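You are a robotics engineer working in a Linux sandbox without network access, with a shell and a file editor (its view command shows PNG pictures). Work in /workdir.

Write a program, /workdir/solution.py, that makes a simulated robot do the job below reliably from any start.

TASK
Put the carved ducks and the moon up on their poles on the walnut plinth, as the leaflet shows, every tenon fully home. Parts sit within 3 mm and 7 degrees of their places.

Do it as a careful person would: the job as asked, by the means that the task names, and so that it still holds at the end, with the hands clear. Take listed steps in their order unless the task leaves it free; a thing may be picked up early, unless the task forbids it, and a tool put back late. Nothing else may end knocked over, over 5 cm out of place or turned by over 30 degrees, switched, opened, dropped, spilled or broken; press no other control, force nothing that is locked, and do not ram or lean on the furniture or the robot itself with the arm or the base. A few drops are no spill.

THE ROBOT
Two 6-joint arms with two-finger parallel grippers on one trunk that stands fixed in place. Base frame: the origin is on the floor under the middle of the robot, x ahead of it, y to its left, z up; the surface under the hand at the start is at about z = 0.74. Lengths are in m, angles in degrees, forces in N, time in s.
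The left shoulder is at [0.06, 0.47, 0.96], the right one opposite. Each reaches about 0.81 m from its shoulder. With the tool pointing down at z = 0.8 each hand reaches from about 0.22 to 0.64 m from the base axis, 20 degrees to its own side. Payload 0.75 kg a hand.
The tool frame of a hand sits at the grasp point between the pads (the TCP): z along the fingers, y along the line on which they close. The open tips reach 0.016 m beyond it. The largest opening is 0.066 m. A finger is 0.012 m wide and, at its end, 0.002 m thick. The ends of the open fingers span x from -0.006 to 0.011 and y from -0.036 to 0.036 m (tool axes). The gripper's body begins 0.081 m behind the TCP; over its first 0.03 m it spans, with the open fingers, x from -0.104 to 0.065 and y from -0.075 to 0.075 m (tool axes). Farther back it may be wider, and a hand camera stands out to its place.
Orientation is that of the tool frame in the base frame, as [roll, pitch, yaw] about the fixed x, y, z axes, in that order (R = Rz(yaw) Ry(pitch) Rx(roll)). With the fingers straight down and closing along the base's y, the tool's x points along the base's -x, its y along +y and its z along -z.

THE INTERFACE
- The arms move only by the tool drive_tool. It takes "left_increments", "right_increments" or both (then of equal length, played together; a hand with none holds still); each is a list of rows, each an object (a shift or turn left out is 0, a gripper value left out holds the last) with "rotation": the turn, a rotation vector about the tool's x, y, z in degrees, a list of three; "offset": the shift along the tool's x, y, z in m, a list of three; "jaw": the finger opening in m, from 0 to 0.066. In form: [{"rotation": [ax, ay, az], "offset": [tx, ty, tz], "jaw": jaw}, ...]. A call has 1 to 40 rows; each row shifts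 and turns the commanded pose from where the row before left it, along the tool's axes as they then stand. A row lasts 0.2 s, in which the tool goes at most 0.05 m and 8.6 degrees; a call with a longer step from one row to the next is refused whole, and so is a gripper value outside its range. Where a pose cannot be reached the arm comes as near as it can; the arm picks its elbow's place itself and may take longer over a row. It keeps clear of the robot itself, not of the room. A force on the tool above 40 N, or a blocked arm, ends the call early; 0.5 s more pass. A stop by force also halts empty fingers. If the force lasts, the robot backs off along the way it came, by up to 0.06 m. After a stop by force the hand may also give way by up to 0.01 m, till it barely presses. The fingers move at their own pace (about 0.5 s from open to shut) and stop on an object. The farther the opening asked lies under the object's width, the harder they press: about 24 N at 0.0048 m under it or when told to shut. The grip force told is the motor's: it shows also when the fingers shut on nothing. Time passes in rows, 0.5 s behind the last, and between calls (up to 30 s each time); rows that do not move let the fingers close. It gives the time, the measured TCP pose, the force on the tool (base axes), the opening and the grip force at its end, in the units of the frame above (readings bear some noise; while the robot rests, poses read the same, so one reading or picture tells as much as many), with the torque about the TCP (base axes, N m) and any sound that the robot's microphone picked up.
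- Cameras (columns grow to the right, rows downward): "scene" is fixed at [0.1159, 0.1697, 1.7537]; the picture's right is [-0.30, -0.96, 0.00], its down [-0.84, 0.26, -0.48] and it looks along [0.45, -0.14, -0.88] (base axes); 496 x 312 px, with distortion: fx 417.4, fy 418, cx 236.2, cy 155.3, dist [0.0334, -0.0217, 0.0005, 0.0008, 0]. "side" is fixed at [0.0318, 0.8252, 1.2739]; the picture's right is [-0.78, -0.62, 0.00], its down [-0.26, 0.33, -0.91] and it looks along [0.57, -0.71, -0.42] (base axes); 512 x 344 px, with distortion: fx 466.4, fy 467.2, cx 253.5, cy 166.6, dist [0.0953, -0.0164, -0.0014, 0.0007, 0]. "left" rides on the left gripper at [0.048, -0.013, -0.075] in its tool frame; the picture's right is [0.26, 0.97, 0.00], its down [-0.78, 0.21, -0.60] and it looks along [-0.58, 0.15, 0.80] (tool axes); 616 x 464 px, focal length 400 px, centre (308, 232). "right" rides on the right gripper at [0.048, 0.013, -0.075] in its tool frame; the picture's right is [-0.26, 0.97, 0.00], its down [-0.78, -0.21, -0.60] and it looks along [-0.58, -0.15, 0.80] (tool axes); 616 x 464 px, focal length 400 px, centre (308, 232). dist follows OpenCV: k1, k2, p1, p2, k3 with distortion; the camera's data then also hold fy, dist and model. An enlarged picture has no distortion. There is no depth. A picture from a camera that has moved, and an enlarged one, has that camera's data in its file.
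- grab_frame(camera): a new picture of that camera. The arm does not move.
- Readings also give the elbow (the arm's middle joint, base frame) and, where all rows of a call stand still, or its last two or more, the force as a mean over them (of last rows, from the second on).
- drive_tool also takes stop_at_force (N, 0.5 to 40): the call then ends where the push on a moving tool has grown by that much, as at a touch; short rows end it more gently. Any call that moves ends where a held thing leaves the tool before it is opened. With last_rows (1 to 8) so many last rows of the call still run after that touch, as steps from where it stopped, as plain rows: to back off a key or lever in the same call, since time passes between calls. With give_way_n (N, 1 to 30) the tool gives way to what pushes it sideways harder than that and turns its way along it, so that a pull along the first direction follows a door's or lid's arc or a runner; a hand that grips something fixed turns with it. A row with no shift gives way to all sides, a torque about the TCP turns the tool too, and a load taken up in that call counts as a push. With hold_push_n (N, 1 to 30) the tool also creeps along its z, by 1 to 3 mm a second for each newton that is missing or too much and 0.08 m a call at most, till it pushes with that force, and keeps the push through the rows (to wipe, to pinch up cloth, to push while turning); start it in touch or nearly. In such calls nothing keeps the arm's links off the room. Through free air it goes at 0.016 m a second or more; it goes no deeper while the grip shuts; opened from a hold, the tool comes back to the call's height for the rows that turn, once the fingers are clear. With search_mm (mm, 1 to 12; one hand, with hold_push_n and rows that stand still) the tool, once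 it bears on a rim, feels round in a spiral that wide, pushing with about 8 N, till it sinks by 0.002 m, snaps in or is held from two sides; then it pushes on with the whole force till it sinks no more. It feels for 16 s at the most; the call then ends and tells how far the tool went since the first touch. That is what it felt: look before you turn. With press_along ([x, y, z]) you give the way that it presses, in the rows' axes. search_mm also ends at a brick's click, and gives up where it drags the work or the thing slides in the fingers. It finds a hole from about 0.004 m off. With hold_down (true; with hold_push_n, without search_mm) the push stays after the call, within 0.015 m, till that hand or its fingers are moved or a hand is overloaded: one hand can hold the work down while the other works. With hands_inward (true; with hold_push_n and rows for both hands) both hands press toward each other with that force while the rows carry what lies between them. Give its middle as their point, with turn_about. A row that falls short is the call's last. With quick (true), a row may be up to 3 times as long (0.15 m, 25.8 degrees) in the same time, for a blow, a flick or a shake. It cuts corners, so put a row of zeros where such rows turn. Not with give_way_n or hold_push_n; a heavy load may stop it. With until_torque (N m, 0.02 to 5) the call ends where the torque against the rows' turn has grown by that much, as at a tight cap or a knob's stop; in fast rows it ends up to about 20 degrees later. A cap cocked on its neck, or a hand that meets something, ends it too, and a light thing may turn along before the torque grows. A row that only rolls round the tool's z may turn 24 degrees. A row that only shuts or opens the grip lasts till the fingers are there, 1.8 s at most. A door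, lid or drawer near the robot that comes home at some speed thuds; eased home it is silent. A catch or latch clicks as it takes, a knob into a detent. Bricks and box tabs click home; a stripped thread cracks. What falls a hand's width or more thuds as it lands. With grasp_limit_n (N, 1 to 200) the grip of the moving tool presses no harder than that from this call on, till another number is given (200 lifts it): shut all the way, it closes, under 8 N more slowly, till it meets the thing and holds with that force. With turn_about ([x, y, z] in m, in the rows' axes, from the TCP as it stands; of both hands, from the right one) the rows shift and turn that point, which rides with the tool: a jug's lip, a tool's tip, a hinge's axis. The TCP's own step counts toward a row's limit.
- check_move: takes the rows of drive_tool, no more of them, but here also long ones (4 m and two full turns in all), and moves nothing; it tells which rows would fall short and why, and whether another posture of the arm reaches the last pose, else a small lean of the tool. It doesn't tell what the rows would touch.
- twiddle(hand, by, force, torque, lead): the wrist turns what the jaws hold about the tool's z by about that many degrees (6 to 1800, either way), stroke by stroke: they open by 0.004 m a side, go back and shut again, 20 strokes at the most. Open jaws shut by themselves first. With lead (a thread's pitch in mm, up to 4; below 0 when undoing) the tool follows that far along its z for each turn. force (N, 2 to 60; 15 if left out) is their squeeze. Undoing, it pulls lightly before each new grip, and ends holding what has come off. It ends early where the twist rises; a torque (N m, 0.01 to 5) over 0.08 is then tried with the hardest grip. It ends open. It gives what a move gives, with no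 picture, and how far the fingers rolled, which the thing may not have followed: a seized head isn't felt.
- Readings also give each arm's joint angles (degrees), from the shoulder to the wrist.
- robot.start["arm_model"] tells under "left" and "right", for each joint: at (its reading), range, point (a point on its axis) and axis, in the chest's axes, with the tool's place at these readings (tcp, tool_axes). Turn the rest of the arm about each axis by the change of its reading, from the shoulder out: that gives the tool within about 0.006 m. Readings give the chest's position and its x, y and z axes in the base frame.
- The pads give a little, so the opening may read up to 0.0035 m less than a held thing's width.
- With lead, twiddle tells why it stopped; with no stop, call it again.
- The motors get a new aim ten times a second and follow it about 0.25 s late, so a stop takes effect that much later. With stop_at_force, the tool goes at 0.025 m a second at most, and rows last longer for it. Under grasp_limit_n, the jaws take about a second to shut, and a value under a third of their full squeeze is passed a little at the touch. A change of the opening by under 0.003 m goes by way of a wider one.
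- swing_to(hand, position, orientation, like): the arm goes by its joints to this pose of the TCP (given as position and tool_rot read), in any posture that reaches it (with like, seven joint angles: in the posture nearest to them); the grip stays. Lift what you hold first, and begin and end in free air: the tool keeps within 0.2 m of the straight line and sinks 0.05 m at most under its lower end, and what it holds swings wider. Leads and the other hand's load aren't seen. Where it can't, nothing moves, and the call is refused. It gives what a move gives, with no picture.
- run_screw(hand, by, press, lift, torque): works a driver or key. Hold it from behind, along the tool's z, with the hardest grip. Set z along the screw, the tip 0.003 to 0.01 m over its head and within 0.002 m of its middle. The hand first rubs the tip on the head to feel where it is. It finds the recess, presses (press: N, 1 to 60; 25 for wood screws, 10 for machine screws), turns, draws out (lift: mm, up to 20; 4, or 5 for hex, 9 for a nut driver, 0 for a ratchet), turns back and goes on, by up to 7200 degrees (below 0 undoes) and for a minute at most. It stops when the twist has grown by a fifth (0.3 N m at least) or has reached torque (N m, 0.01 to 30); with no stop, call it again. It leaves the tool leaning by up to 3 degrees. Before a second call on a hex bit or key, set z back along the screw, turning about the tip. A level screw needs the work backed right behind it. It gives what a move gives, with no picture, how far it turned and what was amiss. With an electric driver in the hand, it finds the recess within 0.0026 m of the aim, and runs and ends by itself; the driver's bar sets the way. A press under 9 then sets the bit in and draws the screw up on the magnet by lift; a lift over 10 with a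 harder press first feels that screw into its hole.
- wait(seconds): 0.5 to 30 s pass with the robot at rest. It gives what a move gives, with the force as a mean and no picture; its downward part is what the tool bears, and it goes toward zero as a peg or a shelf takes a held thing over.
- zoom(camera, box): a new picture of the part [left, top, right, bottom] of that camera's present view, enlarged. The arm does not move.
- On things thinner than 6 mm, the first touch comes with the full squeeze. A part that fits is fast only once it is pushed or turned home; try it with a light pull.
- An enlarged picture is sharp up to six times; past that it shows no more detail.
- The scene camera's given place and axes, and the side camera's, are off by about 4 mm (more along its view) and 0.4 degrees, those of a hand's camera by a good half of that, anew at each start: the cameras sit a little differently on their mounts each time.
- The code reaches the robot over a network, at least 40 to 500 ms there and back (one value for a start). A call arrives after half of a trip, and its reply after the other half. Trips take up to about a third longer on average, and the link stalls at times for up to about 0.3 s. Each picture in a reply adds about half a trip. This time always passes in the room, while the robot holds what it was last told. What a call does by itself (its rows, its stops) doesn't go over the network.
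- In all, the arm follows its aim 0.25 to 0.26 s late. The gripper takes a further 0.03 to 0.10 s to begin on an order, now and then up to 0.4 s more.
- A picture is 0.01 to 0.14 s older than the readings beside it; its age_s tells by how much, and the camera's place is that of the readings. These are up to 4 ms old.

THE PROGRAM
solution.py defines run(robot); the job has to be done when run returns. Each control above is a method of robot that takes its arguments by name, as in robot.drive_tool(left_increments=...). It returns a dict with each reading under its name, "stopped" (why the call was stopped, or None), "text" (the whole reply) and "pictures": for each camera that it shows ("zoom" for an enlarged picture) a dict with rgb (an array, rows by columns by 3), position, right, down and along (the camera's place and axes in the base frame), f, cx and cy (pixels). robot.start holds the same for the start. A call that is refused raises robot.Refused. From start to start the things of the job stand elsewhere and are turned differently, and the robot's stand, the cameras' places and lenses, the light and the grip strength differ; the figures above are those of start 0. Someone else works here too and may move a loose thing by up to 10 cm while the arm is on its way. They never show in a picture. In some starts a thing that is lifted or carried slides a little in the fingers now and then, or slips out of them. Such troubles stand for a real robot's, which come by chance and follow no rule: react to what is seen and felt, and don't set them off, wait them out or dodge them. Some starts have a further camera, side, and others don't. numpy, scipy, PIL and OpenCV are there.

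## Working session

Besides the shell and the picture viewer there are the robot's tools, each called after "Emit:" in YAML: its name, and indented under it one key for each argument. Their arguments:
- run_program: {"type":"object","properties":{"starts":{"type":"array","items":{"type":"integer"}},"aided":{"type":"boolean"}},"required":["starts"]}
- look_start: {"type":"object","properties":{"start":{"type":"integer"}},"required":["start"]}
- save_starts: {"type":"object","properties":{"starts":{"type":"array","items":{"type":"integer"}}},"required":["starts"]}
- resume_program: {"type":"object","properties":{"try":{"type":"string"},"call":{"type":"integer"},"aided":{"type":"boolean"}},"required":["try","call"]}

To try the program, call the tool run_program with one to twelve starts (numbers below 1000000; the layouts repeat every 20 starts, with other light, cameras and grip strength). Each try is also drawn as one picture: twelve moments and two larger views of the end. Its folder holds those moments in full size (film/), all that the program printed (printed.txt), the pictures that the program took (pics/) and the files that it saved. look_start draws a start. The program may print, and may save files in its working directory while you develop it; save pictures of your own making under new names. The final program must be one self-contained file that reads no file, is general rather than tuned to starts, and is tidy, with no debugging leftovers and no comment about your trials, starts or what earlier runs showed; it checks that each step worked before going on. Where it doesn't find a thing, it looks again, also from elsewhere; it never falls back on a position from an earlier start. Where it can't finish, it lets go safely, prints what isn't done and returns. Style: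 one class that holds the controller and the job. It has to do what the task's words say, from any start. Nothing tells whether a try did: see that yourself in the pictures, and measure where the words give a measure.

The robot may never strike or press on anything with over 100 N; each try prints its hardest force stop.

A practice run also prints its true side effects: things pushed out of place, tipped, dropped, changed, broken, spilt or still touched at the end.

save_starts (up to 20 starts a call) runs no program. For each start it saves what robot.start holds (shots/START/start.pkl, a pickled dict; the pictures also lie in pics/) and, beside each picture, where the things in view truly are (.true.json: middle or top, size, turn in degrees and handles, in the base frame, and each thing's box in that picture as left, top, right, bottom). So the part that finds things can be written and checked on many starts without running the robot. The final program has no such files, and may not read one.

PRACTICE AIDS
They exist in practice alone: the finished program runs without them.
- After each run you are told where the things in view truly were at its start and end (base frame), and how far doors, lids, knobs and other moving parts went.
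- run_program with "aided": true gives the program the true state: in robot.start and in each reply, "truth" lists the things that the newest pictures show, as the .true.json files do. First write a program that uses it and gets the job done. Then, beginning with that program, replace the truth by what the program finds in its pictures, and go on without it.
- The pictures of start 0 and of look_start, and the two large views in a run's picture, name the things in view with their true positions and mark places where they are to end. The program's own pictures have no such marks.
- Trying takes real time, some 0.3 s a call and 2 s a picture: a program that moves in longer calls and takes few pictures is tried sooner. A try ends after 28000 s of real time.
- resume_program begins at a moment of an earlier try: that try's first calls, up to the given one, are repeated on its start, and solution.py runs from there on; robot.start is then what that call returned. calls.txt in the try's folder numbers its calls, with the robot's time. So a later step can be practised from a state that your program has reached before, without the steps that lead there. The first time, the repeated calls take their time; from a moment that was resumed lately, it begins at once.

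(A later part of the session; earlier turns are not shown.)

```bash
cd /workdir; cat src/c_vision.py src/d_filter.py
```

```text
# ---------------------------------------------------------------- edges in pictures

def view_of(camera, picture):
    """A picture as brightness and two colour contrasts, all logarithmic so that shade matters little."""
    light = np.log(cv2.GaussianBlur(picture['rgb'].astype(np.float32), (0, 0), 0.7) + 12)
    mix = np.array([[1 / 3, 1.5, 0.75], [1 / 3, -1.5, 0.75], [1 / 3, 0, -1.5]], np.float32)
    return Record(camera=camera, tones=light @ mix, f=picture['f'], centre=np.array([picture['cx'], picture['cy']]),
                  size=np.array(picture['rgb'].shape[1::-1]), maps={}, focus=None)


def project(view, points):
    return view.f * points[..., :2] / np.maximum(points[..., 2:], 0.01) + view.centre


def outline_of(form, relative, view):
    """The edges of a shape that would show in a view, given its pose in the camera's frame."""
    toward = unit(inverse(relative)[:3, 3] - form.middle)
    one, two = (form.first * toward).sum(1), (form.second * toward).sum(1)
    rim = one * two < 0
    sharp = form.drawn | ((form.first * form.second).sum(1) < np.cos(form.crease))
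    points = carry(relative, form.middle)
    pixels = project(view, points)
    facing = rim | (sharp & (np.minimum(one, two) > 0.1))
    chosen = np.nonzero(facing & (points[:, 2] > 0.03) & np.all((pixels > 4) & (pixels < view.size - 5), axis=1))[0]
    local, points, pixels, drawn = form.middle[chosen], points[chosen], pixels[chosen], form.drawn[chosen]
    outward = unit(form.first + form.second)[chosen]
    span = (project(view, carry(relative, local + 0.01 * form.span[chosen])) - pixels) * 100
    normal = unit(span)[:, ::-1] * [1, -1]
    normal *= np.where(((project(view, carry(relative, local + outward * 1e-4)) - pixels) * normal).sum(1) < 0,
                       -1, 1)[:, None]
    length = np.linalg.norm(span, axis=1)
    return Record(local=local, pixels=pixels, span=span, normal=normal, points=points, rim=rim[chosen],
                  scale=view.f / points[:, 2], lifted=local + outward * np.where(drawn, 2, 0.15)[:, None] * MM,
                  weight=np.minimum(length / 10, 1) * np.where(rim[chosen] | drawn, 1, 0.4),
                  portion=np.ones(len(chosen)) / max(facing.sum(), 1))


def some_of(edges, chosen):
    return Record(**{key: value[chosen] for key, value in vars(edges).items()})


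def pixel_rates(edges, relative, directions):
    """How fast the edges move along picture directions with a twist of their shape."""
    slope = (directions * edges.points[:, :2]).sum(1) / edges.points[:, 2]
    rate = (np.c_[directions, -slope] * edges.scale[:, None]) @ relative[:3, :3]
    return np.c_[rate, np.cross(edges.local, rate)]


def steps_near(view, edges, reach):
    """The offsets and strengths of the four clearest steps of tone across each edge."""
    offsets = np.arange(-reach - 1.5, reach + 1.51, 0.5)
    across = edges.pixels[:, None] + edges.normal[:, None] * offsets[:, None]
    profile = 0
    for share in (-0.4, -0.2, 0, 0.2, 0.4):
        where = (across + share * edges.span[:, None]).astype(np.float32)
        profile = profile + cv2.remap(view.tones, where, None, cv2.INTER_LINEAR, borderMode=cv2.BORDER_REPLICATE) / 5
    step = np.linalg.norm(profile[:, 4:] - profile[:, :-4], axis=2)
    before, here, after = step[:, :-2], step[:, 1:-1], step[:, 2:]
    peak = np.where((here >= before) & (here > after), here, 0)
    exact = offsets[3:-3] + np.clip((before - after) / np.minimum(before - 2 * here + after, -1e-6), -1, 1) / 4
    best = np.argsort(-peak, axis=1)[:, :4]
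    strength = np.take_along_axis(peak, best, 1)
    strength = np.clip((strength - 0.03) / 0.15, 0, 1) * np.sqrt(strength / (strength[:, :1] + 1e-9))
    return np.take_along_axis(exact, best, 1), strength


def edge_maps(view, shrink):
    """For eight directions, how much better than chance an edge fits at each place of the shrunk picture."""
    if shrink not in view.maps:
        tones = cv2.resize(view.tones, None, fx=1 / shrink, fy=1 / shrink, interpolation=cv2.INTER_AREA)
        across, down = cv2.Sobel(tones, -1, 1, 0) / 4, cv2.Sobel(tones, -1, 0, 1) / 4
        size = np.sqrt((across ** 2 + down ** 2).sum(2)) + 1e-6
        focus = 1 if view.focus is None else cv2.resize(view.focus, tones.shape[1::-1], interpolation=cv2.INTER_AREA)
        maps = []
        for angle in np.arange(8) * np.pi / 8:
            part = np.linalg.norm(across * np.cos(angle) + down * np.sin(angle), axis=2)
            fit = (focus * np.minimum(part / 0.25, 1) * (part / size) ** 8).astype(np.float32)
            maps.append(cv2.GaussianBlur(cv2.dilate(fit, np.ones((3, 3))), (0, 0), 1.0))
        view.maps[shrink] = np.array(maps) - 0.8 * cv2.GaussianBlur(np.mean(maps, 0), (0, 0), 4)
    return view.maps[shrink]


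def shift_scores(view, shrink, pixels, normals, weights, reach):
    """The mean fit of edges for each shift of up to reach cells."""
    key = (shrink, reach)
    if key not in view.maps:
        padded = np.pad(edge_maps(view, shrink), ((0, 0), (reach, reach), (reach, reach)))
        view.maps[key] = sliding_window_view(padded, (2 * reach + 1,) * 2, axis=(1, 2))
    windows = view.maps[key]
    columns, rows = np.clip(np.round((pixels + 0.5) / shrink - 0.5), 0, np.array(windows.shape[2:0:-1]) - 1).T
    direction = np.round(np.arctan2(normals[:, 1], normals[:, 0]) * 8 / np.pi).astype(int) % 8
    return np.tensordot((weights / weights.sum()).astype(np.float32),
                        windows[direction, rows.astype(int), columns.astype(int)], 1)


class Setback(Exception):
    """A step did not work."""


JOINT_PLAY = np.array([0.3, 0.4, 0.5, 0.7, 0.7, 0.7]) * DEG
FRICTION = np.array([0.3, 0.7, 0.35, 0.2, 0.15, 0.05]) * DEG
SAG = np.array([0, -0.3, -0.15, 0, 0, 0]) * DEG
SEEN, FAIR, SURE, CLEAR, PLAIN = 0.45, 0.52, 0.64, 0.72, 0.8
AWAY = 9.0


class DuckJob:
    """The controller and the job."""

    def __init__(self, robot):
        self.robot = robot
        self.reply = robot.start
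        self.frames = {}
        self.state, self.cov = np.zeros(0), np.zeros((0, 0))
        self.chance, self.whim, self.leeway = np.random.default_rng(0), 0, 0
        self.lenses = {camera: view_of(camera, picture) for camera, picture in robot.start['pictures'].items()}
        self.fixed = ['scene']
        self.wrists = {hand: wrist_shape(hand) for hand in HANDS}
        self.link = shape([box((-38, 38), (-42, 42), (-30, 320))], step=20)
        self.slab = shape([box((-400, 900), (-900, 900), (-50, 0))], step=300)
        self.trunk = trunk_shape()
        self.fences, self.views, self.mistakes, self.slots, self.tones = [], [], [], {}, {}
        self.board_drawn = np.zeros(3)
        self.kinds = {name: pole_kind(length) for name, length in POLE_LENGTHS.items()}
        self.kinds |= {'moon': moon_kind(), 'board': board_kind()}
        for piece, kind in (('body', body_kind()), ('head', head_kind())):
            self.kinds |= {f'{wood} {piece}': kind for wood in WOODS}
        self.angles = {hand: self.joints(hand) for hand in HANDS}
        self.aim = {hand: self.angles[hand] + SAG for hand in HANDS}
        self.add('table', None, pose(None, UP * TABLE_HEIGHT), spread([0, 0, 2], 0))
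        for camera, picture in robot.start['pictures'].items():
            if camera in HANDS:
                self.add(f'{camera} offsets', None, pose(), np.eye(6) * (2.3 * DEG) ** 2)
                self.add(f'{camera} play', None, pose(), np.diag(JOINT_PLAY ** 2))
                self.add(camera, None, pose(), spread(0, 0))
                self.add(f'{camera} camera', camera, inverse(self.reading(camera)) @ camera_pose(picture),
                         spread([1.4, 1.4, 3], 0.25))
            else:
                self.add(f'{camera} camera', None, camera_pose(picture), spread([3, 3, 6], 0.35))
        for name in (*BASES, *SEATS):
            self.add(name, 'table', spot(z=AWAY / MM), spread(0, 0), BASES[name]() if name in BASES else self.kinds[name].form)

    # ------------------------------------------------------------ the filter: a tree of uncertain frames

    def add(self, name, parent, base, cov, form=None):
        size = len(self.state)
        self.frames[name] = Record(parent=parent, base=base, form=form, at=slice(size, size + 6))
        self.state, self.cov = np.r_[self.state, np.zeros(6)], np.pad(self.cov, (0, 6))
        self.cov[size:, size:] = cov

    def reset(self, name, parent, base, cov):
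        """Forgets what was known about where a thing is."""
        frame = self.frames[name]
        frame.parent, frame.base = parent, base
        self.state[frame.at], self.cov[frame.at], self.cov[:, frame.at] = 0, 0, 0
        self.cov[frame.at, frame.at] = cov

    def loosen(self, name, millimetres, degrees, about=None):
        """Adds doubt along the thing's own axes, or along those of another pose."""
        at = self.frames[name].at
        into = np.eye(6) if about is None else adjoint(inverse(self.place(name)) @ about)
        self.cov[at, at] += into @ spread(millimetres, degrees) @ into.T

    def attach(self, name, parent):
        """From now on the thing goes with this parent."""
        frame, change = self.frames[name], np.eye(len(self.state))
        change[frame.at] = self.rates_between(name, parent, self.state)
        frame.base, frame.parent = inverse(self.place(parent)) @ self.place(name), parent
        self.state[frame.at], self.cov = 0, change @ self.cov @ change.T

    def reading(self, hand):
        rotation = Rotation.from_euler('xyz', self.reply[f'{hand}_tool_rot'], degrees=True)
        return pose(rotation.as_matrix(), self.reply[f'{hand}_position'])

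    def joints(self, hand):
        """The joint readings, made finer by the reading of the tool's pose."""
        rough = np.delete(self.reply[f'{hand}_joint angles'], 2) * DEG
        links = arm_links(hand, rough)
        rates = adjoint(inverse(links.tool)) @ links.axes
        trust = np.r_[[1 / (0.05 * MM)] * 3, [1 / (0.03 * DEG)] * 3]
        miss = twist_of(inverse(links.tool) @ self.reading(hand))
        return rough + np.linalg.lstsq(np.r_[rates * trust[:, None], np.eye(6) / (0.05 * DEG)],
                                       np.r_[miss * trust, np.zeros(6)], rcond=None)[0]

    def joint_error(self, hand, state):
        return state[self.frames[f'{hand} offsets'].at] + state[self.frames[f'{hand} play'].at]

    def arm(self, hand, state):
        return arm_links(hand, self.angles[hand] + self.joint_error(hand, state))

    def place(self, name, state=None):
        """The pose of a frame in the base frame."""
        if name is None:
            return pose()
        state, frame = self.state if state is None else state, self.frames[name]
        below = self.arm(name, state).tool if name in HANDS else self.place(frame.parent, state)
        return below @ frame.base @ nudge(state[frame.at])

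    def rates(self, name, state):
        """The twist of a frame, in the base frame, for each change of the state."""
        if name is None:
            return np.zeros((6, len(state)))
        rates = self.rates(self.frames[name].parent, state)
        if name in HANDS:
            rates[:, self.frames[f'{name} offsets'].at] = self.arm(name, state).axes
            rates[:, self.frames[f'{name} play'].at] = self.arm(name, state).axes
        rates[:, self.frames[name].at] = adjoint(self.place(name, state))
        return rates

    def rates_between(self, name, other, state):
        return adjoint(inverse(self.place(name, state))) @ (self.rates(name, state) - self.rates(other, state))

    def doubt(self, name, other):
        """The covariance of a frame's pose against another, along its own axes."""
        rates = self.rates_between(name, other, self.state)
        return rates @ self.cov @ rates.T

    def take_in(self, reply):
        """Keeps the readings; the farther an arm has gone, the less is known of its play."""
        self.reply = reply
        for hand in HANDS:
            before, self.angles[hand] = self.angles[hand], self.joints(hand)
            gone = np.abs(self.angles[hand] - before)
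            kept = np.exp(-(gone.sum() / (150 * DEG) + 0.1 * np.minimum(gone / DEG, 1)))
            at = self.frames[f'{hand} play'].at
            self.state[at] *= kept
            self.cov[at] *= kept[:, None]
            self.cov[:, at] *= kept
            self.cov[at, at] += np.diag((1 - kept ** 2) * JOINT_PLAY ** 2)
        return reply

    def things(self):
        return [name for name, frame in self.frames.items() if frame.form]

    def holder(self, name):
        """The hand that carries a thing, or None."""
        return name if name is None or name in HANDS else self.holder(self.frames[name].parent)

    def held(self, hand):
        return next((name for name in self.things() if self.frames[name].parent == hand), None)

    def base_of(self, name):
        """The thing on the table, or in a hand, that this one stands on."""
        parent = self.frames[name].parent
        return name if parent == 'table' or parent in HANDS else self.base_of(parent)

    def is_seated(self, name):
        return name in SEATS and self.frames[name].parent == SEATS[name][0]

    def middle(self, name):
        return carry(self.place(name), self.frames[name].form.centre)

    def opening(self, hand):
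        return self.reply[f'{hand}_grip_width']

    # ------------------------------------------------------------ seeing

    def screens(self, camera, state):
        """All that may hide an edge from a camera, as shape, pose and margin."""
        found = [(self.frames[name].form, self.place(name, state), 0) for name in self.things()]
        for hand in HANDS:
            links, width = self.arm(hand, state), round(self.opening(hand) / MM * 2) / 2
            found += [(finger_shape(width), links.tool, (0.5 if hand == camera else 1.5) * MM),
                      (knuckle_shape(width), links.tool, 1.5 * MM)]
            if hand != camera:
                found += [(self.wrists[hand], links.tool, 6 * MM), (self.link, links.fore, 0),
                          (self.link, links.upper, 0)]
        return found

    def edges_of(self, view, names, state, least=3):
        """The visible edges of some things; a hand's name stands for its fingertips."""
        camera = self.place(f'{view.camera} camera', state)
        found, places = {}, {name: self.place(name, state) for name in names}
        for name in names:
            form = finger_shape(round(self.opening(name) / MM, 1)) if name in HANDS else self.frames[name].form
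            edges = outline_of(form, inverse(camera) @ places[name], view)
            found[name] = some_of(edges, edges.rim & (edges.local[:, 2] > -0.025)) if name in HANDS else edges
        points = np.vstack([carry(places[name], found[name].lifted) for name in names])
        shown = np.ones(len(points), bool)
        for form, where, margin in [] if view.camera in names else self.screens(view.camera, state):
            back = inverse(where)
            shown[shown] = ~hidden_by(form, carry(back, camera[:3, 3]), carry(back, points[shown]), margin)
        parts = np.split(shown, np.cumsum([len(found[name].weight) for name in names]))
        found = {name: some_of(found[name], part) for name, part in zip(names, parts)}
        return {name: edges for name, edges in found.items() if edges.weight.sum() > least}

    def guesses(self, view, names, count=3):
        """States, within what the filter allows, at which the things' edges meet the picture's best."""
        camera, found = f'{view.camera} camera', self.edges_of(view, names, self.state)
        if not found:
            return []
        anchor = max(found, key=lambda name: found[name].weight.sum())
        relative = inverse(self.place(camera)) @ self.place(anchor)
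        edges = Record(**{key: np.concatenate([vars(part)[key] for part in found.values()])
                          for key in vars(found[anchor])})
        edges = some_of(edges, np.argsort(-edges.weight * self.chance.uniform(0.3, 1, len(edges.weight)))[:220])
        edges.local = carry(inverse(relative), edges.points)
        rates = self.rates_between(anchor, camera, self.state)
        cov = rates @ self.cov @ rates.T + spread(0.02, 0.02)
        moves = np.stack([pixel_rates(edges, relative, np.tile(way, (len(edges.weight), 1))) for way in np.eye(2)], 1)
        shift = moves.mean(0)
        shift_cov = shift @ cov @ shift.T
        widest = 3.5 * np.sqrt(np.linalg.eigvalsh(shift_cov)[-1])
        gain = cov @ shift.T @ np.linalg.inv(shift_cov)
        rest = cov - gain @ shift @ cov
        warp = np.sqrt(max(np.einsum('nai,ij,naj->', moves, rest, moves) / len(moves), 0))
        if widest < 3 and warp < 1:
            return [self.state]
        shrink = int(np.clip(max(widest / 30, warp / 4) + 0.5, 1, 4))
        reach = int(min(widest / shrink + 2, 50))
        cells = np.moveaxis(np.mgrid[-reach:reach + 1, -reach:reach + 1][::-1], 0, 2) * shrink
        penalty = 0.004 * np.einsum('yxi,ij,yxj->yx', cells, np.linalg.inv(shift_cov + np.eye(2)), cells)
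        draws = self.chance.multivariate_normal(np.zeros(6), rest, int(np.clip(8 * (warp / shrink) ** 2, 1, 150)),
                                                check_valid='ignore')
        draws[0] = 0
        ranked = []
        for twist in draws:
            pixels = project(view, carry(relative @ nudge(twist), edges.local))
            scores = shift_scores(view, shrink, pixels, edges.normal, edges.weight, reach) - penalty
            for _ in range(2):
                row, column = np.unravel_index(scores.argmax(), scores.shape)
                ranked.append((scores[row, column], twist + gain @ cells[row, column], pixels + cells[row, column]))
                scores[max(row - 4, 0):row + 5, max(column - 4, 0):column + 5] = -1
        ranked.sort(key=lambda entry: -entry[0])
        picked = []
        for score, twist, pixels in ranked:
            if len(picked) < count and score > 0.75 * ranked[0][0] and all(
                    np.abs(pixels - other).mean() > 2 * shrink for _, other in picked):
                picked.append((twist, pixels))
        return [self.state + self.cov @ rates.T @ np.linalg.solve(cov, twist) for twist, _ in picked]

    def refine(self, view, names, state, widths=(4, 2, 1, 0.6)):
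        """The filter's update by one picture, found by drawing the edges ever closer to its steps."""
        camera, size = f'{view.camera} camera', len(state)
        information, fit, pulled = np.zeros((size, size)), {}, np.zeros(size)
        for width in widths:
            terms, start = {}, state
            for name, edges in self.edges_of(view, names, state).items():
                relative = inverse(self.place(camera, state)) @ self.place(name, state)
                sigma = np.hypot(width, 0.15 * MM * np.median(edges.scale))
                terms[name] = (edges, sigma, np.c_[pixel_rates(edges, relative, edges.normal), edges.rim],
                               self.rates_between(name, camera, state), *steps_near(view, edges, int(3 * sigma + 3)))
            swell = dict.fromkeys(terms, 0.0)
            for _ in range(4):
                information, pull, fit = np.zeros((size, size)), np.zeros(size), {}
                for name, (edges, sigma, slopes, rates, offsets, strengths) in terms.items():
                    miss = offsets - (slopes @ np.r_[rates @ (state - start), swell[name]])[:, None]
                    likely = strengths * np.exp(-0.5 * (miss / sigma) ** 2)
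                    total = likely.sum(1)
                    matched = edges.weight * total / (total + 0.1)
                    fit[name] = Record(seen=edges.weight.sum(), share=matched.sum() / edges.weight.sum())
                    weighted = slopes.T * matched / (2 * sigma ** 2)
                    normal, right = weighted @ slopes, weighted @ ((likely * offsets).sum(1) / (total + 1e-12))
                    normal[6, 6] += 1 / (0.2 ** 2 + (0.06 * MM * np.median(edges.scale)) ** 2)
                    reduced = normal[:6, :6] - np.outer(normal[6, :6], normal[6, :6]) / normal[6, 6]
                    soften = np.linalg.inv(np.eye(6) + reduced @ spread(0.08, 0.08))
                    swell[name] = (right[6] - normal[6, :6] @ rates @ (state - start)) / normal[6, 6]
                    information += rates.T @ soften @ reduced @ rates
                    pull += rates.T @ soften @ (right[:6] - normal[6, :6] * right[6] / normal[6, 6])
                pulled = np.linalg.solve(np.eye(size) + information @ self.cov,
                                         pull + information @ (start - self.state))
                state = self.state + self.cov @ pulled
        seen = sum(part.seen for part in fit.values())
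        share = sum(part.seen * part.share for part in fit.values()) / max(seen, 1)
        return Record(state=state, information=information, fit=fit, share=share,
                      score=(share - 0.3) * seen - 0.25 * pulled @ self.cov @ pulled)

    def measure(self, view, names):
        """Updates the filter with things that move together; tells how well each one in view fits."""
        tries = [self.refine(view, names, state) for state in self.guesses(view, names)]
        if not tries:
            return {}
        best = max(tries, key=lambda result: result.score)
        good = [name for name, part in best.fit.items() if part.share > SEEN]
        if good and best.score > 0:
            final = self.refine(view, good, best.state, (0.6,))
            cov = np.linalg.solve(np.eye(len(self.state)) + self.cov @ final.information, self.cov)
            self.state, self.cov = final.state, (cov + cov.T) / 2
        return {name: part.share * (best.score > 0) for name, part in best.fit.items()}

    def study(self, view):
        """Measures all that a picture shows: first what stands, then what the hands carry."""
        shares = {}
        for holder in (None, *HANDS):
            names = [name for name in self.things() if self.holder(name) == holder]
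            shares.update(self.measure(view, names) if names else {})
        return shares

    def picture(self, camera, around=None, radius=0.1):
        """A new view, enlarged as far as a ball around a point allows."""
        lens = self.lenses[camera]
        corner, size = np.zeros(2), lens.size
        if around is not None:
            point = carry(inverse(self.place(f'{camera} camera')), around)
            size = lens.size * np.clip(2 * radius * lens.f / max(point[2], 0.03) / lens.size[1], 1 / 6, 1)
            corner = np.clip(project(lens, point) - size / 2, 0, lens.size - size)
        reply = self.robot.zoom(camera=camera, box=[int(value) for value in np.r_[corner, corner + size]])
        return view_of(camera, reply['pictures']['zoom'])
```

```bash
cd /workdir; cat src/e_motion.py src/e_plan.py src/e_route.py
```

```text
    # ------------------------------------------------------------ moving

    def drive(self, hand, stations, jaw=None, pace=1.0):
        """Takes the arm's aim through some sets of joint angles."""
        path, steps = [self.aim[hand]], []
        for end in stations:
            count, longest = 1, np.inf
            while longest > 1:
                part = np.linspace(path[-1], end, count + 1)
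                tools = [arm_links(hand, joints).tool for joints in part]
                twists = [twist_of(inverse(a) @ b) for a, b in zip(tools, tools[1:])]
                longest = max(*np.linalg.norm(np.reshape(twists, (-1, 2, 3)), axis=2).max(0) / [0.045, 8.3 * DEG],
                              np.abs(part[1] - part[0]).max() / (10 * DEG)) / pace
                count = int(count * longest) + 1
            path, steps = path + list(part[1:]), steps + twists
        rows = [{'offset': step[:3].tolist(), 'rotation': (step[3:] / DEG).tolist()} for step in steps]
        if jaw is not None:
            rows[0]['jaw'] = jaw
        for first in range(0, len(rows), 40):
            self.take_in(self.robot.drive_tool(**{f'{hand}_increments': rows[first:first + 40]}))
            stopped = self.reply['stopped'] or 'out of reach' in self.reply['text']
            self.aim[hand] = self.angles[hand] + SAG if stopped else path[min(first + 40, len(rows))]
            name = self.held(hand)
            if name and self.opening(hand) < 5 * MM:
                self.stand(name, 3, 3)
                raise Setback(f'the {name} slipped out of the fingers')
            if stopped:
                raise Setback(f'the {hand} arm was stopped on its way')

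    def follow(self, hand, stations, **options):
        """Takes the arm itself through some joint readings: the aim leads by what sag and friction take."""
        aims, start, lead = [], self.angles[hand], self.aim[hand] - self.angles[hand] - SAG
        for end in stations:
            before, lead = lead, np.where(np.abs(end - start) > 0.01 * DEG, FRICTION * np.sign(end - start), lead)
            if np.abs(lead - before).max() > 0.1 * DEG:
                aims.append(start + SAG + lead)
            aims.append(end + SAG + lead)
            start = end
        self.drive(hand, aims, **options)
        self.aim[hand] = self.angles[hand] + SAG + lead

    def solve(self, hand, tool):
        """The joint readings at which the hand truly has this pose, or None."""
        joints = posture(hand, tool)
        return None if joints is None else joints - self.joint_error(hand, self.state)

    def trace(self, hand, tools):
        """The joint readings along a list of poses."""
        stations = [self.solve(hand, tool) for tool in tools]
        if any(joints is None for joints in stations):
            raise Setback('a place is out of reach')
        return stations

    def glide(self, hand, tool, step=0.01, **options):
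        self.follow(hand, self.trace(hand, line(self.place(hand), tool, step)), **options)

    def settle(self, hand, tool, way, tolerance, tries=7):
        """Comes to a pose with every joint already turning as the next move, along way, will need."""
        wanted, onward = self.trace(hand, [tool, shifted(tool, way * 5 * MM)])
        sense = np.where(onward - wanted > -0.01 * DEG, 1, -1)
        for tried in range(tries):
            self.follow(hand, [wanted - sense * 0.3 * DEG, wanted - sense * 0.15 * DEG, wanted])
            miss = self.place(hand)[:3, 3] - tool[:3, 3]
            if np.linalg.norm(miss - way * (miss @ way) / 2) < tolerance * (1 + 0.3 * tried):
                break

    def relax(self, hand):
        """Takes the strain off the joints, so that the arm does not creep."""
        if np.abs(self.aim[hand] - self.angles[hand] - SAG).max() > 0.02 * DEG:
            self.drive(hand, [self.angles[hand] + SAG])
            self.aim[hand] = self.angles[hand] + SAG
            return True
        return False

    def set_jaws(self, hand, width):
        self.drive(hand, [self.aim[hand]], jaw=width)

    # ------------------------------------------------------------ looking

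    def look(self, cameras, around=None, radius=0.06):
        """Takes the pictures first and then studies them; tells the best fit of each thing."""
        if not any([self.relax(hand) for hand in HANDS]):
            self.take_in(self.robot.wait(seconds=0.5))
        self.views = []
        for camera in cameras:
            close = around is None or np.linalg.norm(self.place(f'{camera} camera')[:3, 3] - around) < 0.17
            self.views.append(self.picture(camera, None if close else around, radius))
        for name in self.things():
            if self.frames[name].parent in HANDS:
                self.loosen(name, [0.6, 0.3, 0.6], [1, 1.5, 1], self.place(self.holder(name)) @ pose(None, PAD))
            elif self.frames[name].parent == 'table':
                self.loosen(name, [0.15, 0.15, 0], [0, 0, 0.05])
        return self.study_all()

    def study_all(self):
        """The best fit of each thing in the last pictures; for a held one, the camera on its hand decides."""
        shares, own = {}, {}
        for view in self.views:
            for name, share in self.study(view).items():
                shares[name] = max(share, shares.get(name, 0))
                if view.camera == self.holder(name):
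                    own[name] = share
        return shares | own

    def recall(self, name, share):
        """Seeks a thing that fits poorly near its known place in the last pictures; tells how well it fits then."""
        hand, base, views = self.holder(name), self.base_of(name), self.views
        if hand:
            pads = self.place(hand) @ pose(None, PAD)
            trials = [(base, 3, 8, pads), (base, [7, 1, 7], [5, 22, 5], pads), (base, 4, 20, pads)]
            views = [view for view in views if view.camera == hand] or views
        else:
            trials = [(base, [8, 8, 0], [0, 0, 6], None)] if base in BASES else []
            if name != base or not trials:
                trials.append((name, 0.3, 1.5, None) if self.is_seated(name)
                              else (name, [6, 6, 2], [4, 4, 6], pose(None, self.middle(name))))
        before = best = self.state, self.cov
        for (loose, *doubt), view in product(trials, views):
            self.state, self.cov = before[0].copy(), before[1].copy()
            self.loosen(loose, *doubt)
            names = [other for other in self.things() if self.base_of(other) == base] if loose == base else [name]
            found = self.measure(view, names).get(name, 0)
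            if found > max(SURE, share + 0.04):
                share, best = found, (self.state, self.cov)
            if share > (PLAIN if hand else SURE):
                break
        self.state, self.cov = best
        if best is not before:
            self.study_all()
        return share

    def missing(self, names, cameras, around=None, radius=0.06):
        """Looks, and tells which of the named things are not where the filter has them."""
        shares = dict.fromkeys(names, 0) | self.look(cameras, around, radius)
        return [name for name in names if shares[name] < (CLEAR if self.holder(name) else SURE)
                and self.recall(name, shares[name]) < FAIR]

    def see(self, names, cameras, around=None, radius=0.06):
        for name in self.missing(names, cameras, around, radius):
            if self.frames[name].parent == 'table':
                self.mistakes.append((name, self.middle(name), self.place(name)[:3, 2]))
            raise Setback(f'the {name} is not where it was')

    def weigh(self, name, parent, base, cov):
        """Puts a thing at a place on trial, and tells how well it fits the last pictures there."""
        self.reset(name, parent, base, cov)
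        return sum(self.refine(view, [name], self.state, (2, 1, 0.6)).score for view in self.views)

    def tone_of(self, view, name):
        """The colour of a thing just inside its outline."""
        edges = outline_of(self.frames[name].form, inverse(self.place(f'{view.camera} camera')) @ self.place(name), view)
        inside = (edges.pixels - edges.normal * edges.scale[:, None] * 2.5 * MM)[edges.rim]
        columns, rows = np.clip(np.round(inside), 0, view.size - 1).astype(int).T
        return np.median(view.tones[rows, columns], axis=0)

    # ------------------------------------------------------------ keeping clear

    def limbs(self, hand, joints, opening=None):
        """The shapes of an arm at these joint readings, with their poses."""
        links = arm_links(hand, joints + self.joint_error(hand, self.state))
        width = round((self.opening(hand) if opening is None else opening) / MM)
        return [(finger_shape(width), links.tool), (knuckle_shape(width), links.tool),
                (self.wrists[hand], links.tool), (self.link, links.fore)]

    def load(self, hand):
        """The shapes that a hand carries, with their poses in its frame."""
        return [(self.frames[name].form, inverse(self.place(hand)) @ self.place(name))
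                for name in self.things() if self.holder(name) == hand]

    def obstacles(self, hand=None, but=None):
        """All that stands in the room; for a given hand also the other arm with its load."""
        found = [(self.slab, self.place('table')), (self.trunk, pose())]
        found += [(form, shifted(where, -UP * self.leeway)) for form, where in self.fences]
        found += [(self.frames[name].form, self.place(name)) for name in self.things()
                  if name != but and self.holder(name) in (None, OTHER.get(hand))]
        return found + (self.limbs(OTHER[hand], self.angles[OTHER[hand]]) if hand else [])

    def travel(self, hand, goal, jaw=None, pace=1.0):
        """Goes to a set of joint readings by a way that keeps off everything."""
        obstacles, load, start = self.obstacles(hand), self.load(hand), self.angles[hand]

        def room(joints):
            limbs = self.limbs(hand, joints, max(jaw or 0, self.opening(hand)))
            return gap_between(limbs + [(form, limbs[0][1] @ where) for form, where in load], obstacles)

        ends = [(arm_links(hand, joints).tool, room(joints)) for joints in (start, goal)]

        def free(a, b):
            count = int(np.abs(b - a) @ [0.8, 0.8, 0.5, 0.2, 0.2, 0.1] / 0.025) + 2
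            for share in self.chance.permutation(np.arange(1, count + 1) / count):
                joints = a + (b - a) * share
                position = arm_links(hand, joints).tool[:3, 3]
                if room(joints) < min(0.025, *(min(gap - MM, 0.6 * gap) + 0.08 * np.linalg.norm(position - tool[:3, 3])
                                               for tool, gap in ends)):
                    return False
            return True

        def onward(joints, toward):
            tool, size = arm_links(hand, joints).tool, self.chance.uniform(0.04, 0.18)
            if self.chance.random() < 0.3:
                return joints + (toward - joints) * self.chance.uniform(0.3, 1) * [self.chance.random(), 0, 0, 1, 1, 1]
            inward, back = self.chance.uniform(-0.2, 0.8, 2)
            way = UP + inward * unit(shoulder_of(hand) - tool[:3, 3]) - back * tool[:3, 2] + self.chance.normal(0, 0.2, 3)
            found = posture(hand, shifted(tool, size * way))
            if found is None or ease_of(found) < 0 or np.abs(found - joints).max() > 60 * DEG:
                return joints + size * np.array([0, -2 - 2 * inward, 3 * inward, 0, 0, 0])
            return found

        def height(chain):
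            return arm_links(hand, chain[-1]).tool[2, 3]

        def search():
            trees = [[start]], [[goal]]
            for attempt in range(400):
                mine, theirs = trees[attempt % 2], trees[1 - attempt % 2]
                chain = max((mine[index] for index in self.chance.integers(len(mine), size=2)), key=height)
                node = onward(chain[-1], theirs[0][0])
                if len(chain) < 6 and ease_of(node) > -2 and free(chain[-1], node):
                    mine.append(chain + [node])
                    nearest = min(theirs, key=lambda chain: np.abs(chain[-1] - node)[1:3].sum())
                    for other in (nearest, max(theirs, key=height)):
                        if free(node, other[-1]):
                            return (mine[-1] + other[::-1])[::1 - 2 * (attempt % 2)]
            raise Setback(f'no free way was found for the {hand} arm')

        way = [start, goal] if free(start, goal) else search()
        for index in range(len(way) - 2, 0, -1) if len(way) > 3 else ():
            if free(way[index - 1], way[index + 1]):
                del way[index]
        self.follow(hand, way[1:] + [goal], jaw=jaw, pace=pace)

    def park(self, hand):
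        self.travel(hand, self.solve(hand, pose(attitude(0, 10), [0.27, -0.47 * HANDS[hand], 1.03])))

    def watch(self, hand, target, names, rise=30, distance=0.25):
        """Brings a hand's camera to where it best sees some things around a point; tells whether it could."""
        mount, options = self.frames[f'{hand} camera'].base, []
        sight = unit(np.array([0, -0.36, 1]))
        for heading, tilt, roll in product(range(-135, 136, 15), range(-15, 106, 15), (0, 180)):
            rotation = attitude(heading, tilt, 0, roll)
            ray = rotation @ mount[:3, :3] @ sight
            steep = np.arcsin(-ray[2]) / DEG
            for far in distance * np.array([1, 1.3, 1.6, 2.0]) if abs(steep - rise) < 25 else ():
                joints = self.solve(hand, pose(rotation, target - rotation @ carry(mount, sight * far)))
                if joints is not None and ease_of(joints) > 0:
                    cost = (abs(steep - rise) / 40 + np.log(far / distance)
                            + 0.1 * np.abs(joints - self.angles[hand]).sum() + self.whim * self.chance.random())
                    options.append((cost, joints))
        obstacles, here, ranked = self.obstacles(hand), self.angles[hand], []
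        for cost, joints in sorted(options, key=lambda option: option[0]):
            if gap_between(self.limbs(hand, joints, OPEN), obstacles, 0.05) >= 0.05:
                self.angles[hand] = joints
                found = self.edges_of(self.lenses[hand], names, self.state, 0)
                self.angles[hand] = here
                shown = [np.sum(np.linalg.norm(carry(self.place(name), edges.local) - target, axis=1) < 0.04)
                         for name, edges in found.items()]
                ranked.append((cost - np.sum(np.log(np.r_[shown, np.zeros(len(names) - len(shown))] + 2)), joints))
                if len(ranked) == 25:
                    break
        if ranked:
            self.travel(hand, min(ranked, key=lambda option: option[0])[1], OPEN)
        return bool(ranked)

    # ------------------------------------------------------------ choosing grips

    def fits(self, name, hold):
        """Whether the fingers can come to a grip and shut there without the part being in their way."""
        if hold.fits is None:
            part, width = [(self.kinds[name].form, pose())], round(hold.width / MM)
            opened = [(finger_shape(width + SPARE / MM), backed(hold.pose, back)) for back in (0, 0.015, 0.03)]
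            palm = [(knuckle_shape(width), hold.pose), (self.wrists['left'], hold.pose)]
            hold.fits = (gap_between([(finger_shape(width), hold.pose)], part, MM) > -1.5 * MM
                         and gap_between(opened, part, 3 * MM) > 2.5 * MM and gap_between(palm, part, 0.01) > 5 * MM)
        return hold.fits

    def strain(self, hand, tool, like, lift):
        """The cost of reaching a pose from a posture, of backing off from it and of lifting from it."""
        ease = np.inf
        for station in (shifted(tool, UP * lift), backed(tool), tool):
            joints = self.solve(hand, station)
            ease = -1 if joints is None else min(ease, ease_of(joints))
            if ease < 0:
                return np.inf
        return 3 * np.exp(-ease / 7) + 0.15 * np.abs(joints - like).max()

    def crowding(self, hand, tool, width, obstacles, lift):
        """The cost of what stands near the open hand at a pose, backed off and lifted."""
        room = 0.024
        for station in (tool, backed(tool), shifted(tool, UP * lift)):
            fingers, *rest = self.limbs(hand, self.solve(hand, station), width + SPARE)
            room = min(2 * gap_between([fingers], obstacles, room / 2), gap_between(rest, obstacles, room))
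            if room < 2.5 * MM:
                return np.inf
        return 4 * np.exp(-room / (6 * MM))

    def choices(self, name, places, holds, obstacles, most=4, like=None, lift=LIFT):
        """The best ways to hold a part at any of some places, so many for each hand, point and side of it."""
        reachable = []
        for where, (hand, hold) in product(places, holds):
            tool = where @ hold.pose
            if tool[2, 2] < 0.3 and np.linalg.norm(backed(tool, HAND_LENGTH)[:3, 3] - shoulder_of(hand)) < 0.62:
                cost = (hold.cost + self.strain(hand, tool, self.angles[hand] if like is None else like, lift)
                        + np.linalg.norm(tool[:3, 3] - where[:3, 3]) / 0.2 + self.whim * self.chance.random())
                reachable.append(Record(cost=cost, hand=hand, hold=hold, where=where, tool=tool))
        found = {}
        for way in cheapest(reachable):
            rivals = found.setdefault((way.hand, way.hold.point, *np.round(way.hold.pose[:3, 2] * 0.99)), [])
            if (len(rivals) < most or way.cost < rivals[-1].cost - 0.2) and self.fits(name, way.hold):
                way.joints = self.solve(way.hand, way.tool)
                way.cost += self.crowding(way.hand, way.tool, way.hold.width, obstacles, lift)
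                rivals[:] = cheapest(rivals + [way])[:most]
        return cheapest(sum(found.values(), []))

    def onward_cost(self, way, shift, obstacles):
        """The cost of going on level from a way of holding a thing."""
        tool = shifted(way.tool, shift)
        cost = self.strain(way.hand, tool, way.joints, LOW_LIFT)
        return cost if cost == np.inf else cost + self.crowding(way.hand, tool, way.hold.width, obstacles, LOW_LIFT)

    def meeting(self, giver, taker, obstacles):
        """The cost and the part's pose for passing it from hand to hand."""
        def gripper(way, spare, back):
            tool, width = backed(way.hold.pose, back), round((way.hold.width + spare) / MM)
            return [(finger_shape(width), tool), (knuckle_shape(width), tool), (self.wrists[way.hand], tool)]

        pads = [carry(way.hold.pose, PAD) for way in (giver, taker)]
        if giver.hand == taker.hand or np.linalg.norm(pads[0] - pads[1]) < 0.011:
            return np.inf, None
        room = 0.012
        for one, other, back in ((giver, taker, 0), (taker, giver, 0), (giver, taker, 0.02), (taker, giver, 0.02)):
            room = gap_between(gripper(one, 0, 0), gripper(other, SPARE, back), room)
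            if room < 2.5 * MM:
                return np.inf, None
        left, right = (way.hold.pose[:3, 2] for way in sorted((giver, taker), key=lambda way: way.hand))
        level = Rotation.align_vectors([[0, 1, 0]], [right - left])[0].as_matrix()
        places = [pose(turn(UP * yaw * DEG) @ turn([0, pitch * DEG, 0]) @ level, [x, 0, TABLE_HEIGHT + 0.15])
                  for x, yaw, pitch in product((0.3, 0.36), (-20, 0, 20), range(0, 360, 30))]
        best, ways = (np.inf, None), (giver, taker)
        costs = [sum(self.strain(way.hand, where @ way.hold.pose, way.joints, 0) for way in ways)
                 + 4 * np.exp(-room / (3 * MM)) for where in places]
        for index in np.argsort(costs)[:6]:
            if costs[index] < best[0] - 0.2:
                cost = costs[index] + sum(self.crowding(way.hand, places[index] @ way.hold.pose, way.hold.width,
                                                        obstacles, 0) for way in ways)
                best = min(best, (cost, places[index]), key=lambda option: option[0])
        return best

    def grip_on(self, name):
        """The grip in which a part is held now."""
        hand = self.holder(name)
        return Record(pose=inverse(self.place(name)) @ self.place(hand), width=self.opening(hand) + MM,
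                      point=None, cost=0, fits=True)

    def lift_for(self, name):
        return LOW_LIFT if self.frames[name].parent == 'table' else LIFT

    def first_grips(self, name, holds):
        """The ways to pick a part up; one that has strayed is given more leeway toward table and cloths."""
        lift = self.lift_for(name)
        where = shifted(self.place(name), UP * MM * (lift < LIFT))
        for self.leeway in (0, 0.02, 0.04, 0.07):
            starts = self.choices(name, [where], holds, self.obstacles(but=name), 8, lift=lift)
            if starts:
                return starts
        self.leeway = 0
        return []

    def route(self, name):
        """How to hold a part first, and where it goes then: to its seat, or to a meeting with the other hand."""
        kind, holder, (support, seat) = self.kinds[name], self.holder(name), SEATS[name]
        holds = list(product(HANDS, kind.grips))
        starts = ([Record(cost=0, hand=holder, hold=self.grip_on(name), joints=self.angles[holder])] if holder
                  else self.first_grips(name, holds))
        if not starts:
            return None
        obstacles, seats = self.obstacles(but=name), [self.place(support) @ seat @ twin for twin in kind.twins]
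        best = Record(cost=np.inf)
        for start in starts:
            if start.cost < best.cost:
                for end in self.choices(name, seats, [(start.hand, start.hold)], obstacles, 1, start.joints):
                    if start.cost + end.cost < best.cost:
                        best = Record(cost=start.cost + end.cost, start=start, taker=None, where=end.where)
        if best.cost < 6:
            return best
        ends = self.choices(name, seats[:1], holds, obstacles)
        for start, end in sorted(product(starts, ends), key=lambda pair: pair[0].cost + pair[1].cost):
            if start.cost + end.cost + 4 < best.cost:
                cost, where = self.meeting(start, end, obstacles)
                if start.cost + end.cost + cost + 3 < best.cost:
                    best = Record(cost=start.cost + end.cost + cost + 3, start=start, taker=end, where=where)
        if best.cost < np.inf:
            return best
        if not ends:
            raise Setback(f'no grip brings the {name} to its seat')
        return self.roundabout(name, starts[0], ends, holds, obstacles)

    def roundabout(self, name, start, ends, holds, obstacles):
        """A passing to the other hand after which, if may be, one more leads to the seat."""
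        best = Record(cost=np.inf)
        for index in self.chance.permutation(len(holds))[:500]:
            between = Record(hand=holds[index][0], hold=holds[index][1], joints=self.angles[holds[index][0]])
            if between.hand != start.hand and best.cost > 4 and self.fits(name, between.hold):
                cost, where = self.meeting(start, between, obstacles)
                cost += between.hold.cost
                if cost < best.cost:
                    cost += min(8, *(end.cost + self.meeting(between, end, obstacles)[0] for end in ends[:10:2]))
                    if cost < best.cost:
                        best = Record(cost=cost, start=start, taker=between, where=where)
        if best.cost == np.inf:
            raise Setback(f'the {name} cannot be passed on')
        return best
```

```bash
cd /workdir; cat src/f_search.py src/h_job.py
```

```text
    # ------------------------------------------------------------ searching

    def sweep(self, view, name, places, stride):
        """The given poses, each shifted level by up to half a stride to where it fits the view, best first."""
        camera, form, ranked = self.place(f'{view.camera} camera'), self.frames[name].form, []
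        if view.camera == 'scene' and name in self.tones:
            unlike = (((view.tones - self.tones[name]) / [0.55, 0.17, 0.25]) ** 2).sum(2)
            view.maps, view.focus = {}, cv2.dilate(np.exp(-unlike / 2).astype(np.float32), np.ones((9, 9)))
        for where in places:
            relative = inverse(camera) @ where
            edges = outline_of(form, relative, view)
            edges = some_of(edges, ~hidden_by(form, inverse(relative)[:3, 3], edges.lifted, 0))
            if edges.weight.sum() < 3:
                continue
            edges = some_of(edges, slice(None, None, len(edges.weight) // 130 + 1))
            middle = edges.points.mean(0)
            shrink = int(np.clip(form.radius * view.f / middle[2] / 22, 1, 4))
            reach = min(int(0.55 * stride * view.f / middle[2] / shrink / 8 + 1) * 8, 72)
            scores = shift_scores(view, shrink, edges.pixels, edges.normal, edges.weight, reach)
            cell = np.array(np.unravel_index(scores.argmax(), scores.shape)[::-1]) - reach
            ray = camera[:3, :3] @ (middle / middle[2] + np.r_[cell * shrink / view.f, 0])
            old = carry(camera, middle)
            new = camera[:3, 3] + ray * (old[2] - camera[2, 3]) / ray[2]
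            ranked.append((scores.max() * min(len(edges.weight) / 60, 1), shifted(where, new - old)))
        view.maps, view.focus = {}, None
        return [where for _, where in sorted(ranked, key=lambda entry: -entry[0])]

    def leads_around(self, camera, name, centre, across=1):
        """Closer views of the likeliest places near a point, each with some poses in which the thing may lie there."""
        form, eye, large = self.frames[name].form, self.place(f'{camera} camera')[:3, 3], name in BASES
        stride = 0.15 if large else 0.12
        lies = ([spot(z=TABLE_HEIGHT / MM, yaw=yaw) for yaw in range(-132, -47, 6)] if large else
                [lying(form, turn(UP * yaw * DEG) @ rest) for yaw in range(0, 360, 15) for rest in self.kinds[name].rests])
        leaning = [] if large else [lying(form, tumble) for tumble in Rotation.random(900, self.chance).as_matrix()]
        cells = [np.r_[centre[:2] + np.array(cell) * stride, 0] for cell in product((-1, 0, 1), range(-across, across + 1))]
        view = self.picture(camera, np.r_[centre[:2], TABLE_HEIGHT], (across + 0.3) * stride)
        others = [other for other in self.things() if other != name and not self.holder(other)]
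        taken = [(self.middle(other), self.frames[other].form.radius * (1.2 if large else 0.3))
                 for other in others if (other in BASES) == large]
        fresh = []
        for where in self.sweep(view, name, [shifted(lie, cell) for lie, cell in product(lies, cells)], stride):
            middle = carry(where, form.centre)
            if all(np.linalg.norm(np.cross(other - middle, unit(eye - middle))) > size for other, size in taken):
                fresh.append(middle)
                taken.append((middle, 0.4 * form.radius))
        under = [] if large else [(self.frames[other].form, self.place(other)) for other in others]

        def raised(where, way):
            while under and gap_between([(form, where)], under, MM) < -0.5 * MM:
                where = shifted(where, way / way[2] * MM)
            return where

        for middle in fresh[:4]:
            view = self.picture(camera, middle, form.radius + 0.02)
            ranked = [self.sweep(view, name, [shifted(lie, middle * [1, 1, 0]) for lie in some], form.radius)[:4]
                      for some in (lies, leaning)]
            yield view, 'table', [raised(where, eye - middle) for where in sum(ranked, [])]

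    def leads(self, name):
        """Views with poses to try for a thing: its known places, then ever farther around, then from elsewhere."""
        frame, last = self.frames[name], self.middle(name)
        known = [(frame.parent, self.place(name))] if last[2] < AWAY / 2 else []
        known += [(parent, self.place(parent) @ base) for parent, base in (self.slots.get(name), SEATS.get(name))
                  if parent != frame.parent] if name in self.slots else []
        last = last if known else np.array([0.55, 0.1, TABLE_HEIGHT])
        for camera, (parent, where) in product(self.fixed, known):
            yield self.picture(camera, carry(where, frame.form.centre), frame.form.radius + 0.02), parent, [where]
        tiles = [np.array(tile) for tile in product((0.38, 0.68), (-0.42, -0.1, 0.22, 0.54), [TABLE_HEIGHT])]
        yield from self.leads_around('scene', name, last, 1 if known else 3)
        for tile in sorted(tiles, key=lambda tile: np.linalg.norm(tile - last)):
            yield from self.leads_around('scene', name, tile)
        for hand in sorted(HANDS, key=lambda hand: HANDS[hand] * last[1]):
            if not self.held(hand) and self.watch(hand, last, [name], 60, 0.3):
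                self.look([hand])
                for parent, where in known[:1]:
                    yield self.picture(hand, last, frame.form.radius + 0.03), parent, [where]
                yield from self.leads_around(hand, name, last)
                self.withdraw(hand)

    def suppose(self, name, parent, where):
        """Notes a thing at a pose, with the doubt that suits the way it stands there."""
        self.reset(name, parent, inverse(self.place(parent)) @ where, spread(0.3, 0.5))
        if name in BASES:
            self.stand(name, 8, 4)
        elif parent == 'table':
            self.loosen(name, [4, 4, 2], [8, 8, 6], pose(None, self.middle(name)))

    def try_out(self, view, name, parent, where):
        """How well a thing fits a view near a pose; the filter stays as it was."""
        frame = self.frames[name]
        before = frame.parent, frame.base, self.state.copy(), self.cov.copy()
        self.suppose(name, parent, where)
        share = self.measure(view, [name]).get(name, 0)
        shown = list(self.edges_of(view, [name], self.state).values())
        share -= 0.08 * sum(other == name and np.linalg.norm(middle - self.middle(name)) < 0.008
                            and abs(axis @ self.place(name)[:3, 2]) > 0.94 for other, middle, axis in self.mistakes)
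        found = Record(parent=parent, where=self.place(name),
                       merit=sum(share * min(2 * edges.portion.sum(), 1) for edges in shown),
                       score=sum((share - FAIR) * edges.weight.sum() for edges in shown))
        frame.parent, frame.base, self.state, self.cov = before
        return found

    def find(self, name):
        """Finds out anew where a thing is that no hand holds; tells whether it was found."""
        best, was_seated = Record(merit=FAIR, parent=None), self.is_seated(name)
        for view, parent, places in self.leads(name):
            tries = [self.try_out(view, name, parent, where) for where in places]
            best = max([best, *sorted(tries, key=lambda found: found.score)[-1:]], key=lambda found: found.merit)
            if best.merit > (CLEAR if best.parent == 'table' and name in SEATS else SURE):
                break
        if best.parent:
            self.suppose(name, best.parent, best.where)
            self.look(self.fixed, self.middle(name), self.frames[name].form.radius + 0.02)
            if self.is_seated(name) and not was_seated:
                self.check_home(name)
        return best.parent is not None

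    def stand(self, name, millimetres, degrees):
        """Notes that a thing stands on the table, about where it was last known."""
        where = self.place(name)
        level = spot(*where[:2, 3] / MM, 0, np.arctan2(where[1, 0], where[0, 0]) / DEG)
        self.reset(name, 'table', level, spread([millimetres, millimetres, 0.2], [0.1, 0.1, degrees]))

    # ------------------------------------------------------------ the survey

    def deal(self, names, parent, slots, costs, cov):
        """Gives each part the slot that suits it."""
        for row, column in zip(*linear_sum_assignment(costs)):
            self.reset(names[row], parent, slots[column], cov)
            self.slots[names[row]] = parent, slots[column]

    def sort_rack(self):
        """Tells the poles and the moon apart by their outlines."""
        names, slots = [*POLE_LENGTHS, 'moon'], [spot(*slot, RACK_TOP) for slot in RACK_SLOTS]
        cov, costs = spread([0.4, 0.4, 0.1], [0.4, 0.4, 1]), []
        self.see(['rack'], self.fixed, carry(self.place('rack'), UP * 0.06), 0.15)
        for name in names:
            costs.append([-self.weigh(name, 'rack', slot, cov) for slot in slots])
            self.reset(name, 'table', spot(z=AWAY / MM), cov)
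        self.deal(names, 'rack', slots, costs, cov)
        self.note_tones(names)

    def sort_board(self):
        """Tells the woods of bodies and heads apart by their colours."""
        self.see(['board'], self.fixed, self.middle('board'), 0.15)
        for piece, x, z, cov in (('body', -44.8, MAT_TOP, spread([1, 1, 0.1], [0.3, 0.3, 1.5])),
                                 ('head', 50, RAIL_TOP, spread([0.4, 0.4, 0.1], [0.6, 0.6, 1.5]))):
            names, slots = [f'{wood} {piece}' for wood in WOODS], [spot(x, row, z) for row in BOARD_ROWS]
            self.deal(names, 'board', slots, -np.eye(len(names)), cov)
            self.note_tones(names)
            tones = np.array([self.tones[name] for name in names])
            costs = [((tones - tones.mean(0) - tone) ** 2).sum(1) for tone in WOODS.values()]
            self.deal(names, 'board', slots, costs, cov)
            self.note_tones(names)

    def note_tones(self, names):
        """Keeps the colours of some parts, which must nearly all show where they were dealt."""
        shares = self.study_all()
        if sum(shares.get(name, 0) < SEEN for name in names) > 1:
            raise Setback(f'the parts on the {self.base_of(names[0])} were not made out')
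        self.tones |= {name: self.tone_of(self.views[0], name) for name in names}

    def survey(self):
        """Finds plinth, rack and board, and on them the parts; flatter views join once all that is known."""
        self.fixed = ['scene']
        for name in self.things():
            self.reset(name, 'table', spot(z=AWAY / MM), spread(0, 0))
        for hand in HANDS:
            self.measure(self.picture(hand), [hand])
            self.park(hand)
        for name in BASES:
            if not self.find(name):
                raise Setback(f'the {name} was not found')
        self.fences = [(form, self.place(name)) for name, form in clutter_shapes().items()]
        self.sort_rack()
        self.sort_board()
        self.fixed = [camera for camera in self.lenses if camera not in HANDS]
        self.look(self.fixed, self.middle('plinth'), 0.22)
        for hand, name in (('left', 'rack'), ('right', 'board')):
            self.watch(hand, carry(self.place(name), UP * 0.04), [name, 'plinth'], 55, 0.3)
            self.see([name], [hand])

    # ------------------------------------------------------------ the job

    def withdraw(self, hand):
        """Brings a hand clear of everything and parks it."""
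        name = self.held(hand)
        with suppress(Setback):
            if name in BASES:
                self.stand(name, 3, 3)
                self.let_go(hand)
            elif name and gap_between([(self.frames[name].form, self.place(name))], self.obstacles(hand)) < 0.005:
                self.glide(hand, shifted(self.place(hand), UP * LIFT))
        for way in (self.place(hand)[:3, 2] * -BACK_OFF, UP * 0.06, UP * 0.06):
            with suppress(Setback):
                return self.park(hand)
            with suppress(Setback):
                self.glide(hand, shifted(self.place(hand), way))

    def recover(self, name, afresh):
        """After a setback, frees the hands and finds out anew where a thing is, and all that it needs."""
        for hand in sorted(HANDS, key=lambda hand: self.held(hand) is not None):
            self.withdraw(hand)
        hand = self.holder(name)
        if hand and (afresh or self.missing([name], [hand])):
            self.lay_aside(name)
        for base in BASES:
            self.confirm(base)
        if name in SEATS:
            self.confirm(SEATS[name][0])
            self.confirm(name)

    def confirm(self, name):
        """Finds anew a thing that no hand holds; if it has left its seat, also what it stood on."""
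        was_seated = self.is_seated(name)
        if not self.holder(name) and not self.find(name):
            print(f'The {name} was not found.')
        if was_seated and not self.is_seated(name):
            self.confirm(SEATS[name][0])

    def persist(self, step, name, tries=7):
        """Does a step; after a setback it recovers and tries again, a little differently each time."""
        for tried in range(tries):
            self.whim = min(tried, 3) * 0.5
            try:
                if tried and step != self.survey:
                    self.recover(name, tried % 3 == 0)
                return step(*[name] * (name in SEATS))
            except (Setback, self.robot.Refused, np.linalg.LinAlgError) as setback:
                print(f'Setback: {setback}.')
        raise Setback(f'all tries with the {name} failed')

    def undone(self):
        return [name for name in SEATS if not self.is_seated(name) or self.base_of(name) != 'plinth']

    def review(self):
        """Looks the finished work over from the front; a part on top that is in place vouches for those below."""
        middle = carry(self.place('plinth'), UP * 0.11)
        tops = [name for name in SEATS if all(support != name for support, _ in SEATS.values())]
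        self.withdraw('right')
        self.watch('left', middle, list(SEATS), 25, 0.35)
        doubtful = self.missing(tops, ['left', *self.fixed], middle, 0.17)
        self.withdraw('left')
        for name in doubtful:
            self.confirm(name)

    def return_board(self):
        self.slide_board(self.place('board')[:3, 3] - 0.9 * self.board_drawn)

    def work(self):
        try:
            self.persist(self.survey, 'plinth', 3)
            for _ in range(3):
                for name in self.undone():
                    self.persist(self.install, name)
                self.persist(self.return_board, 'board', 2)
                self.persist(self.review, 'plinth', 2)
                if not self.undone():
                    break
        except Setback as setback:
            print(f'Stopping: {setback}.')
        for hand in HANDS:
            self.withdraw(hand)
            if self.held(hand):
                with suppress(Setback):
                    self.lay_aside(self.held(hand))
        print(f'Not done: {", ".join(self.undone())}.' if self.undone() else 'All parts are home.')


def run(robot):
    DuckJob(robot).work()
```

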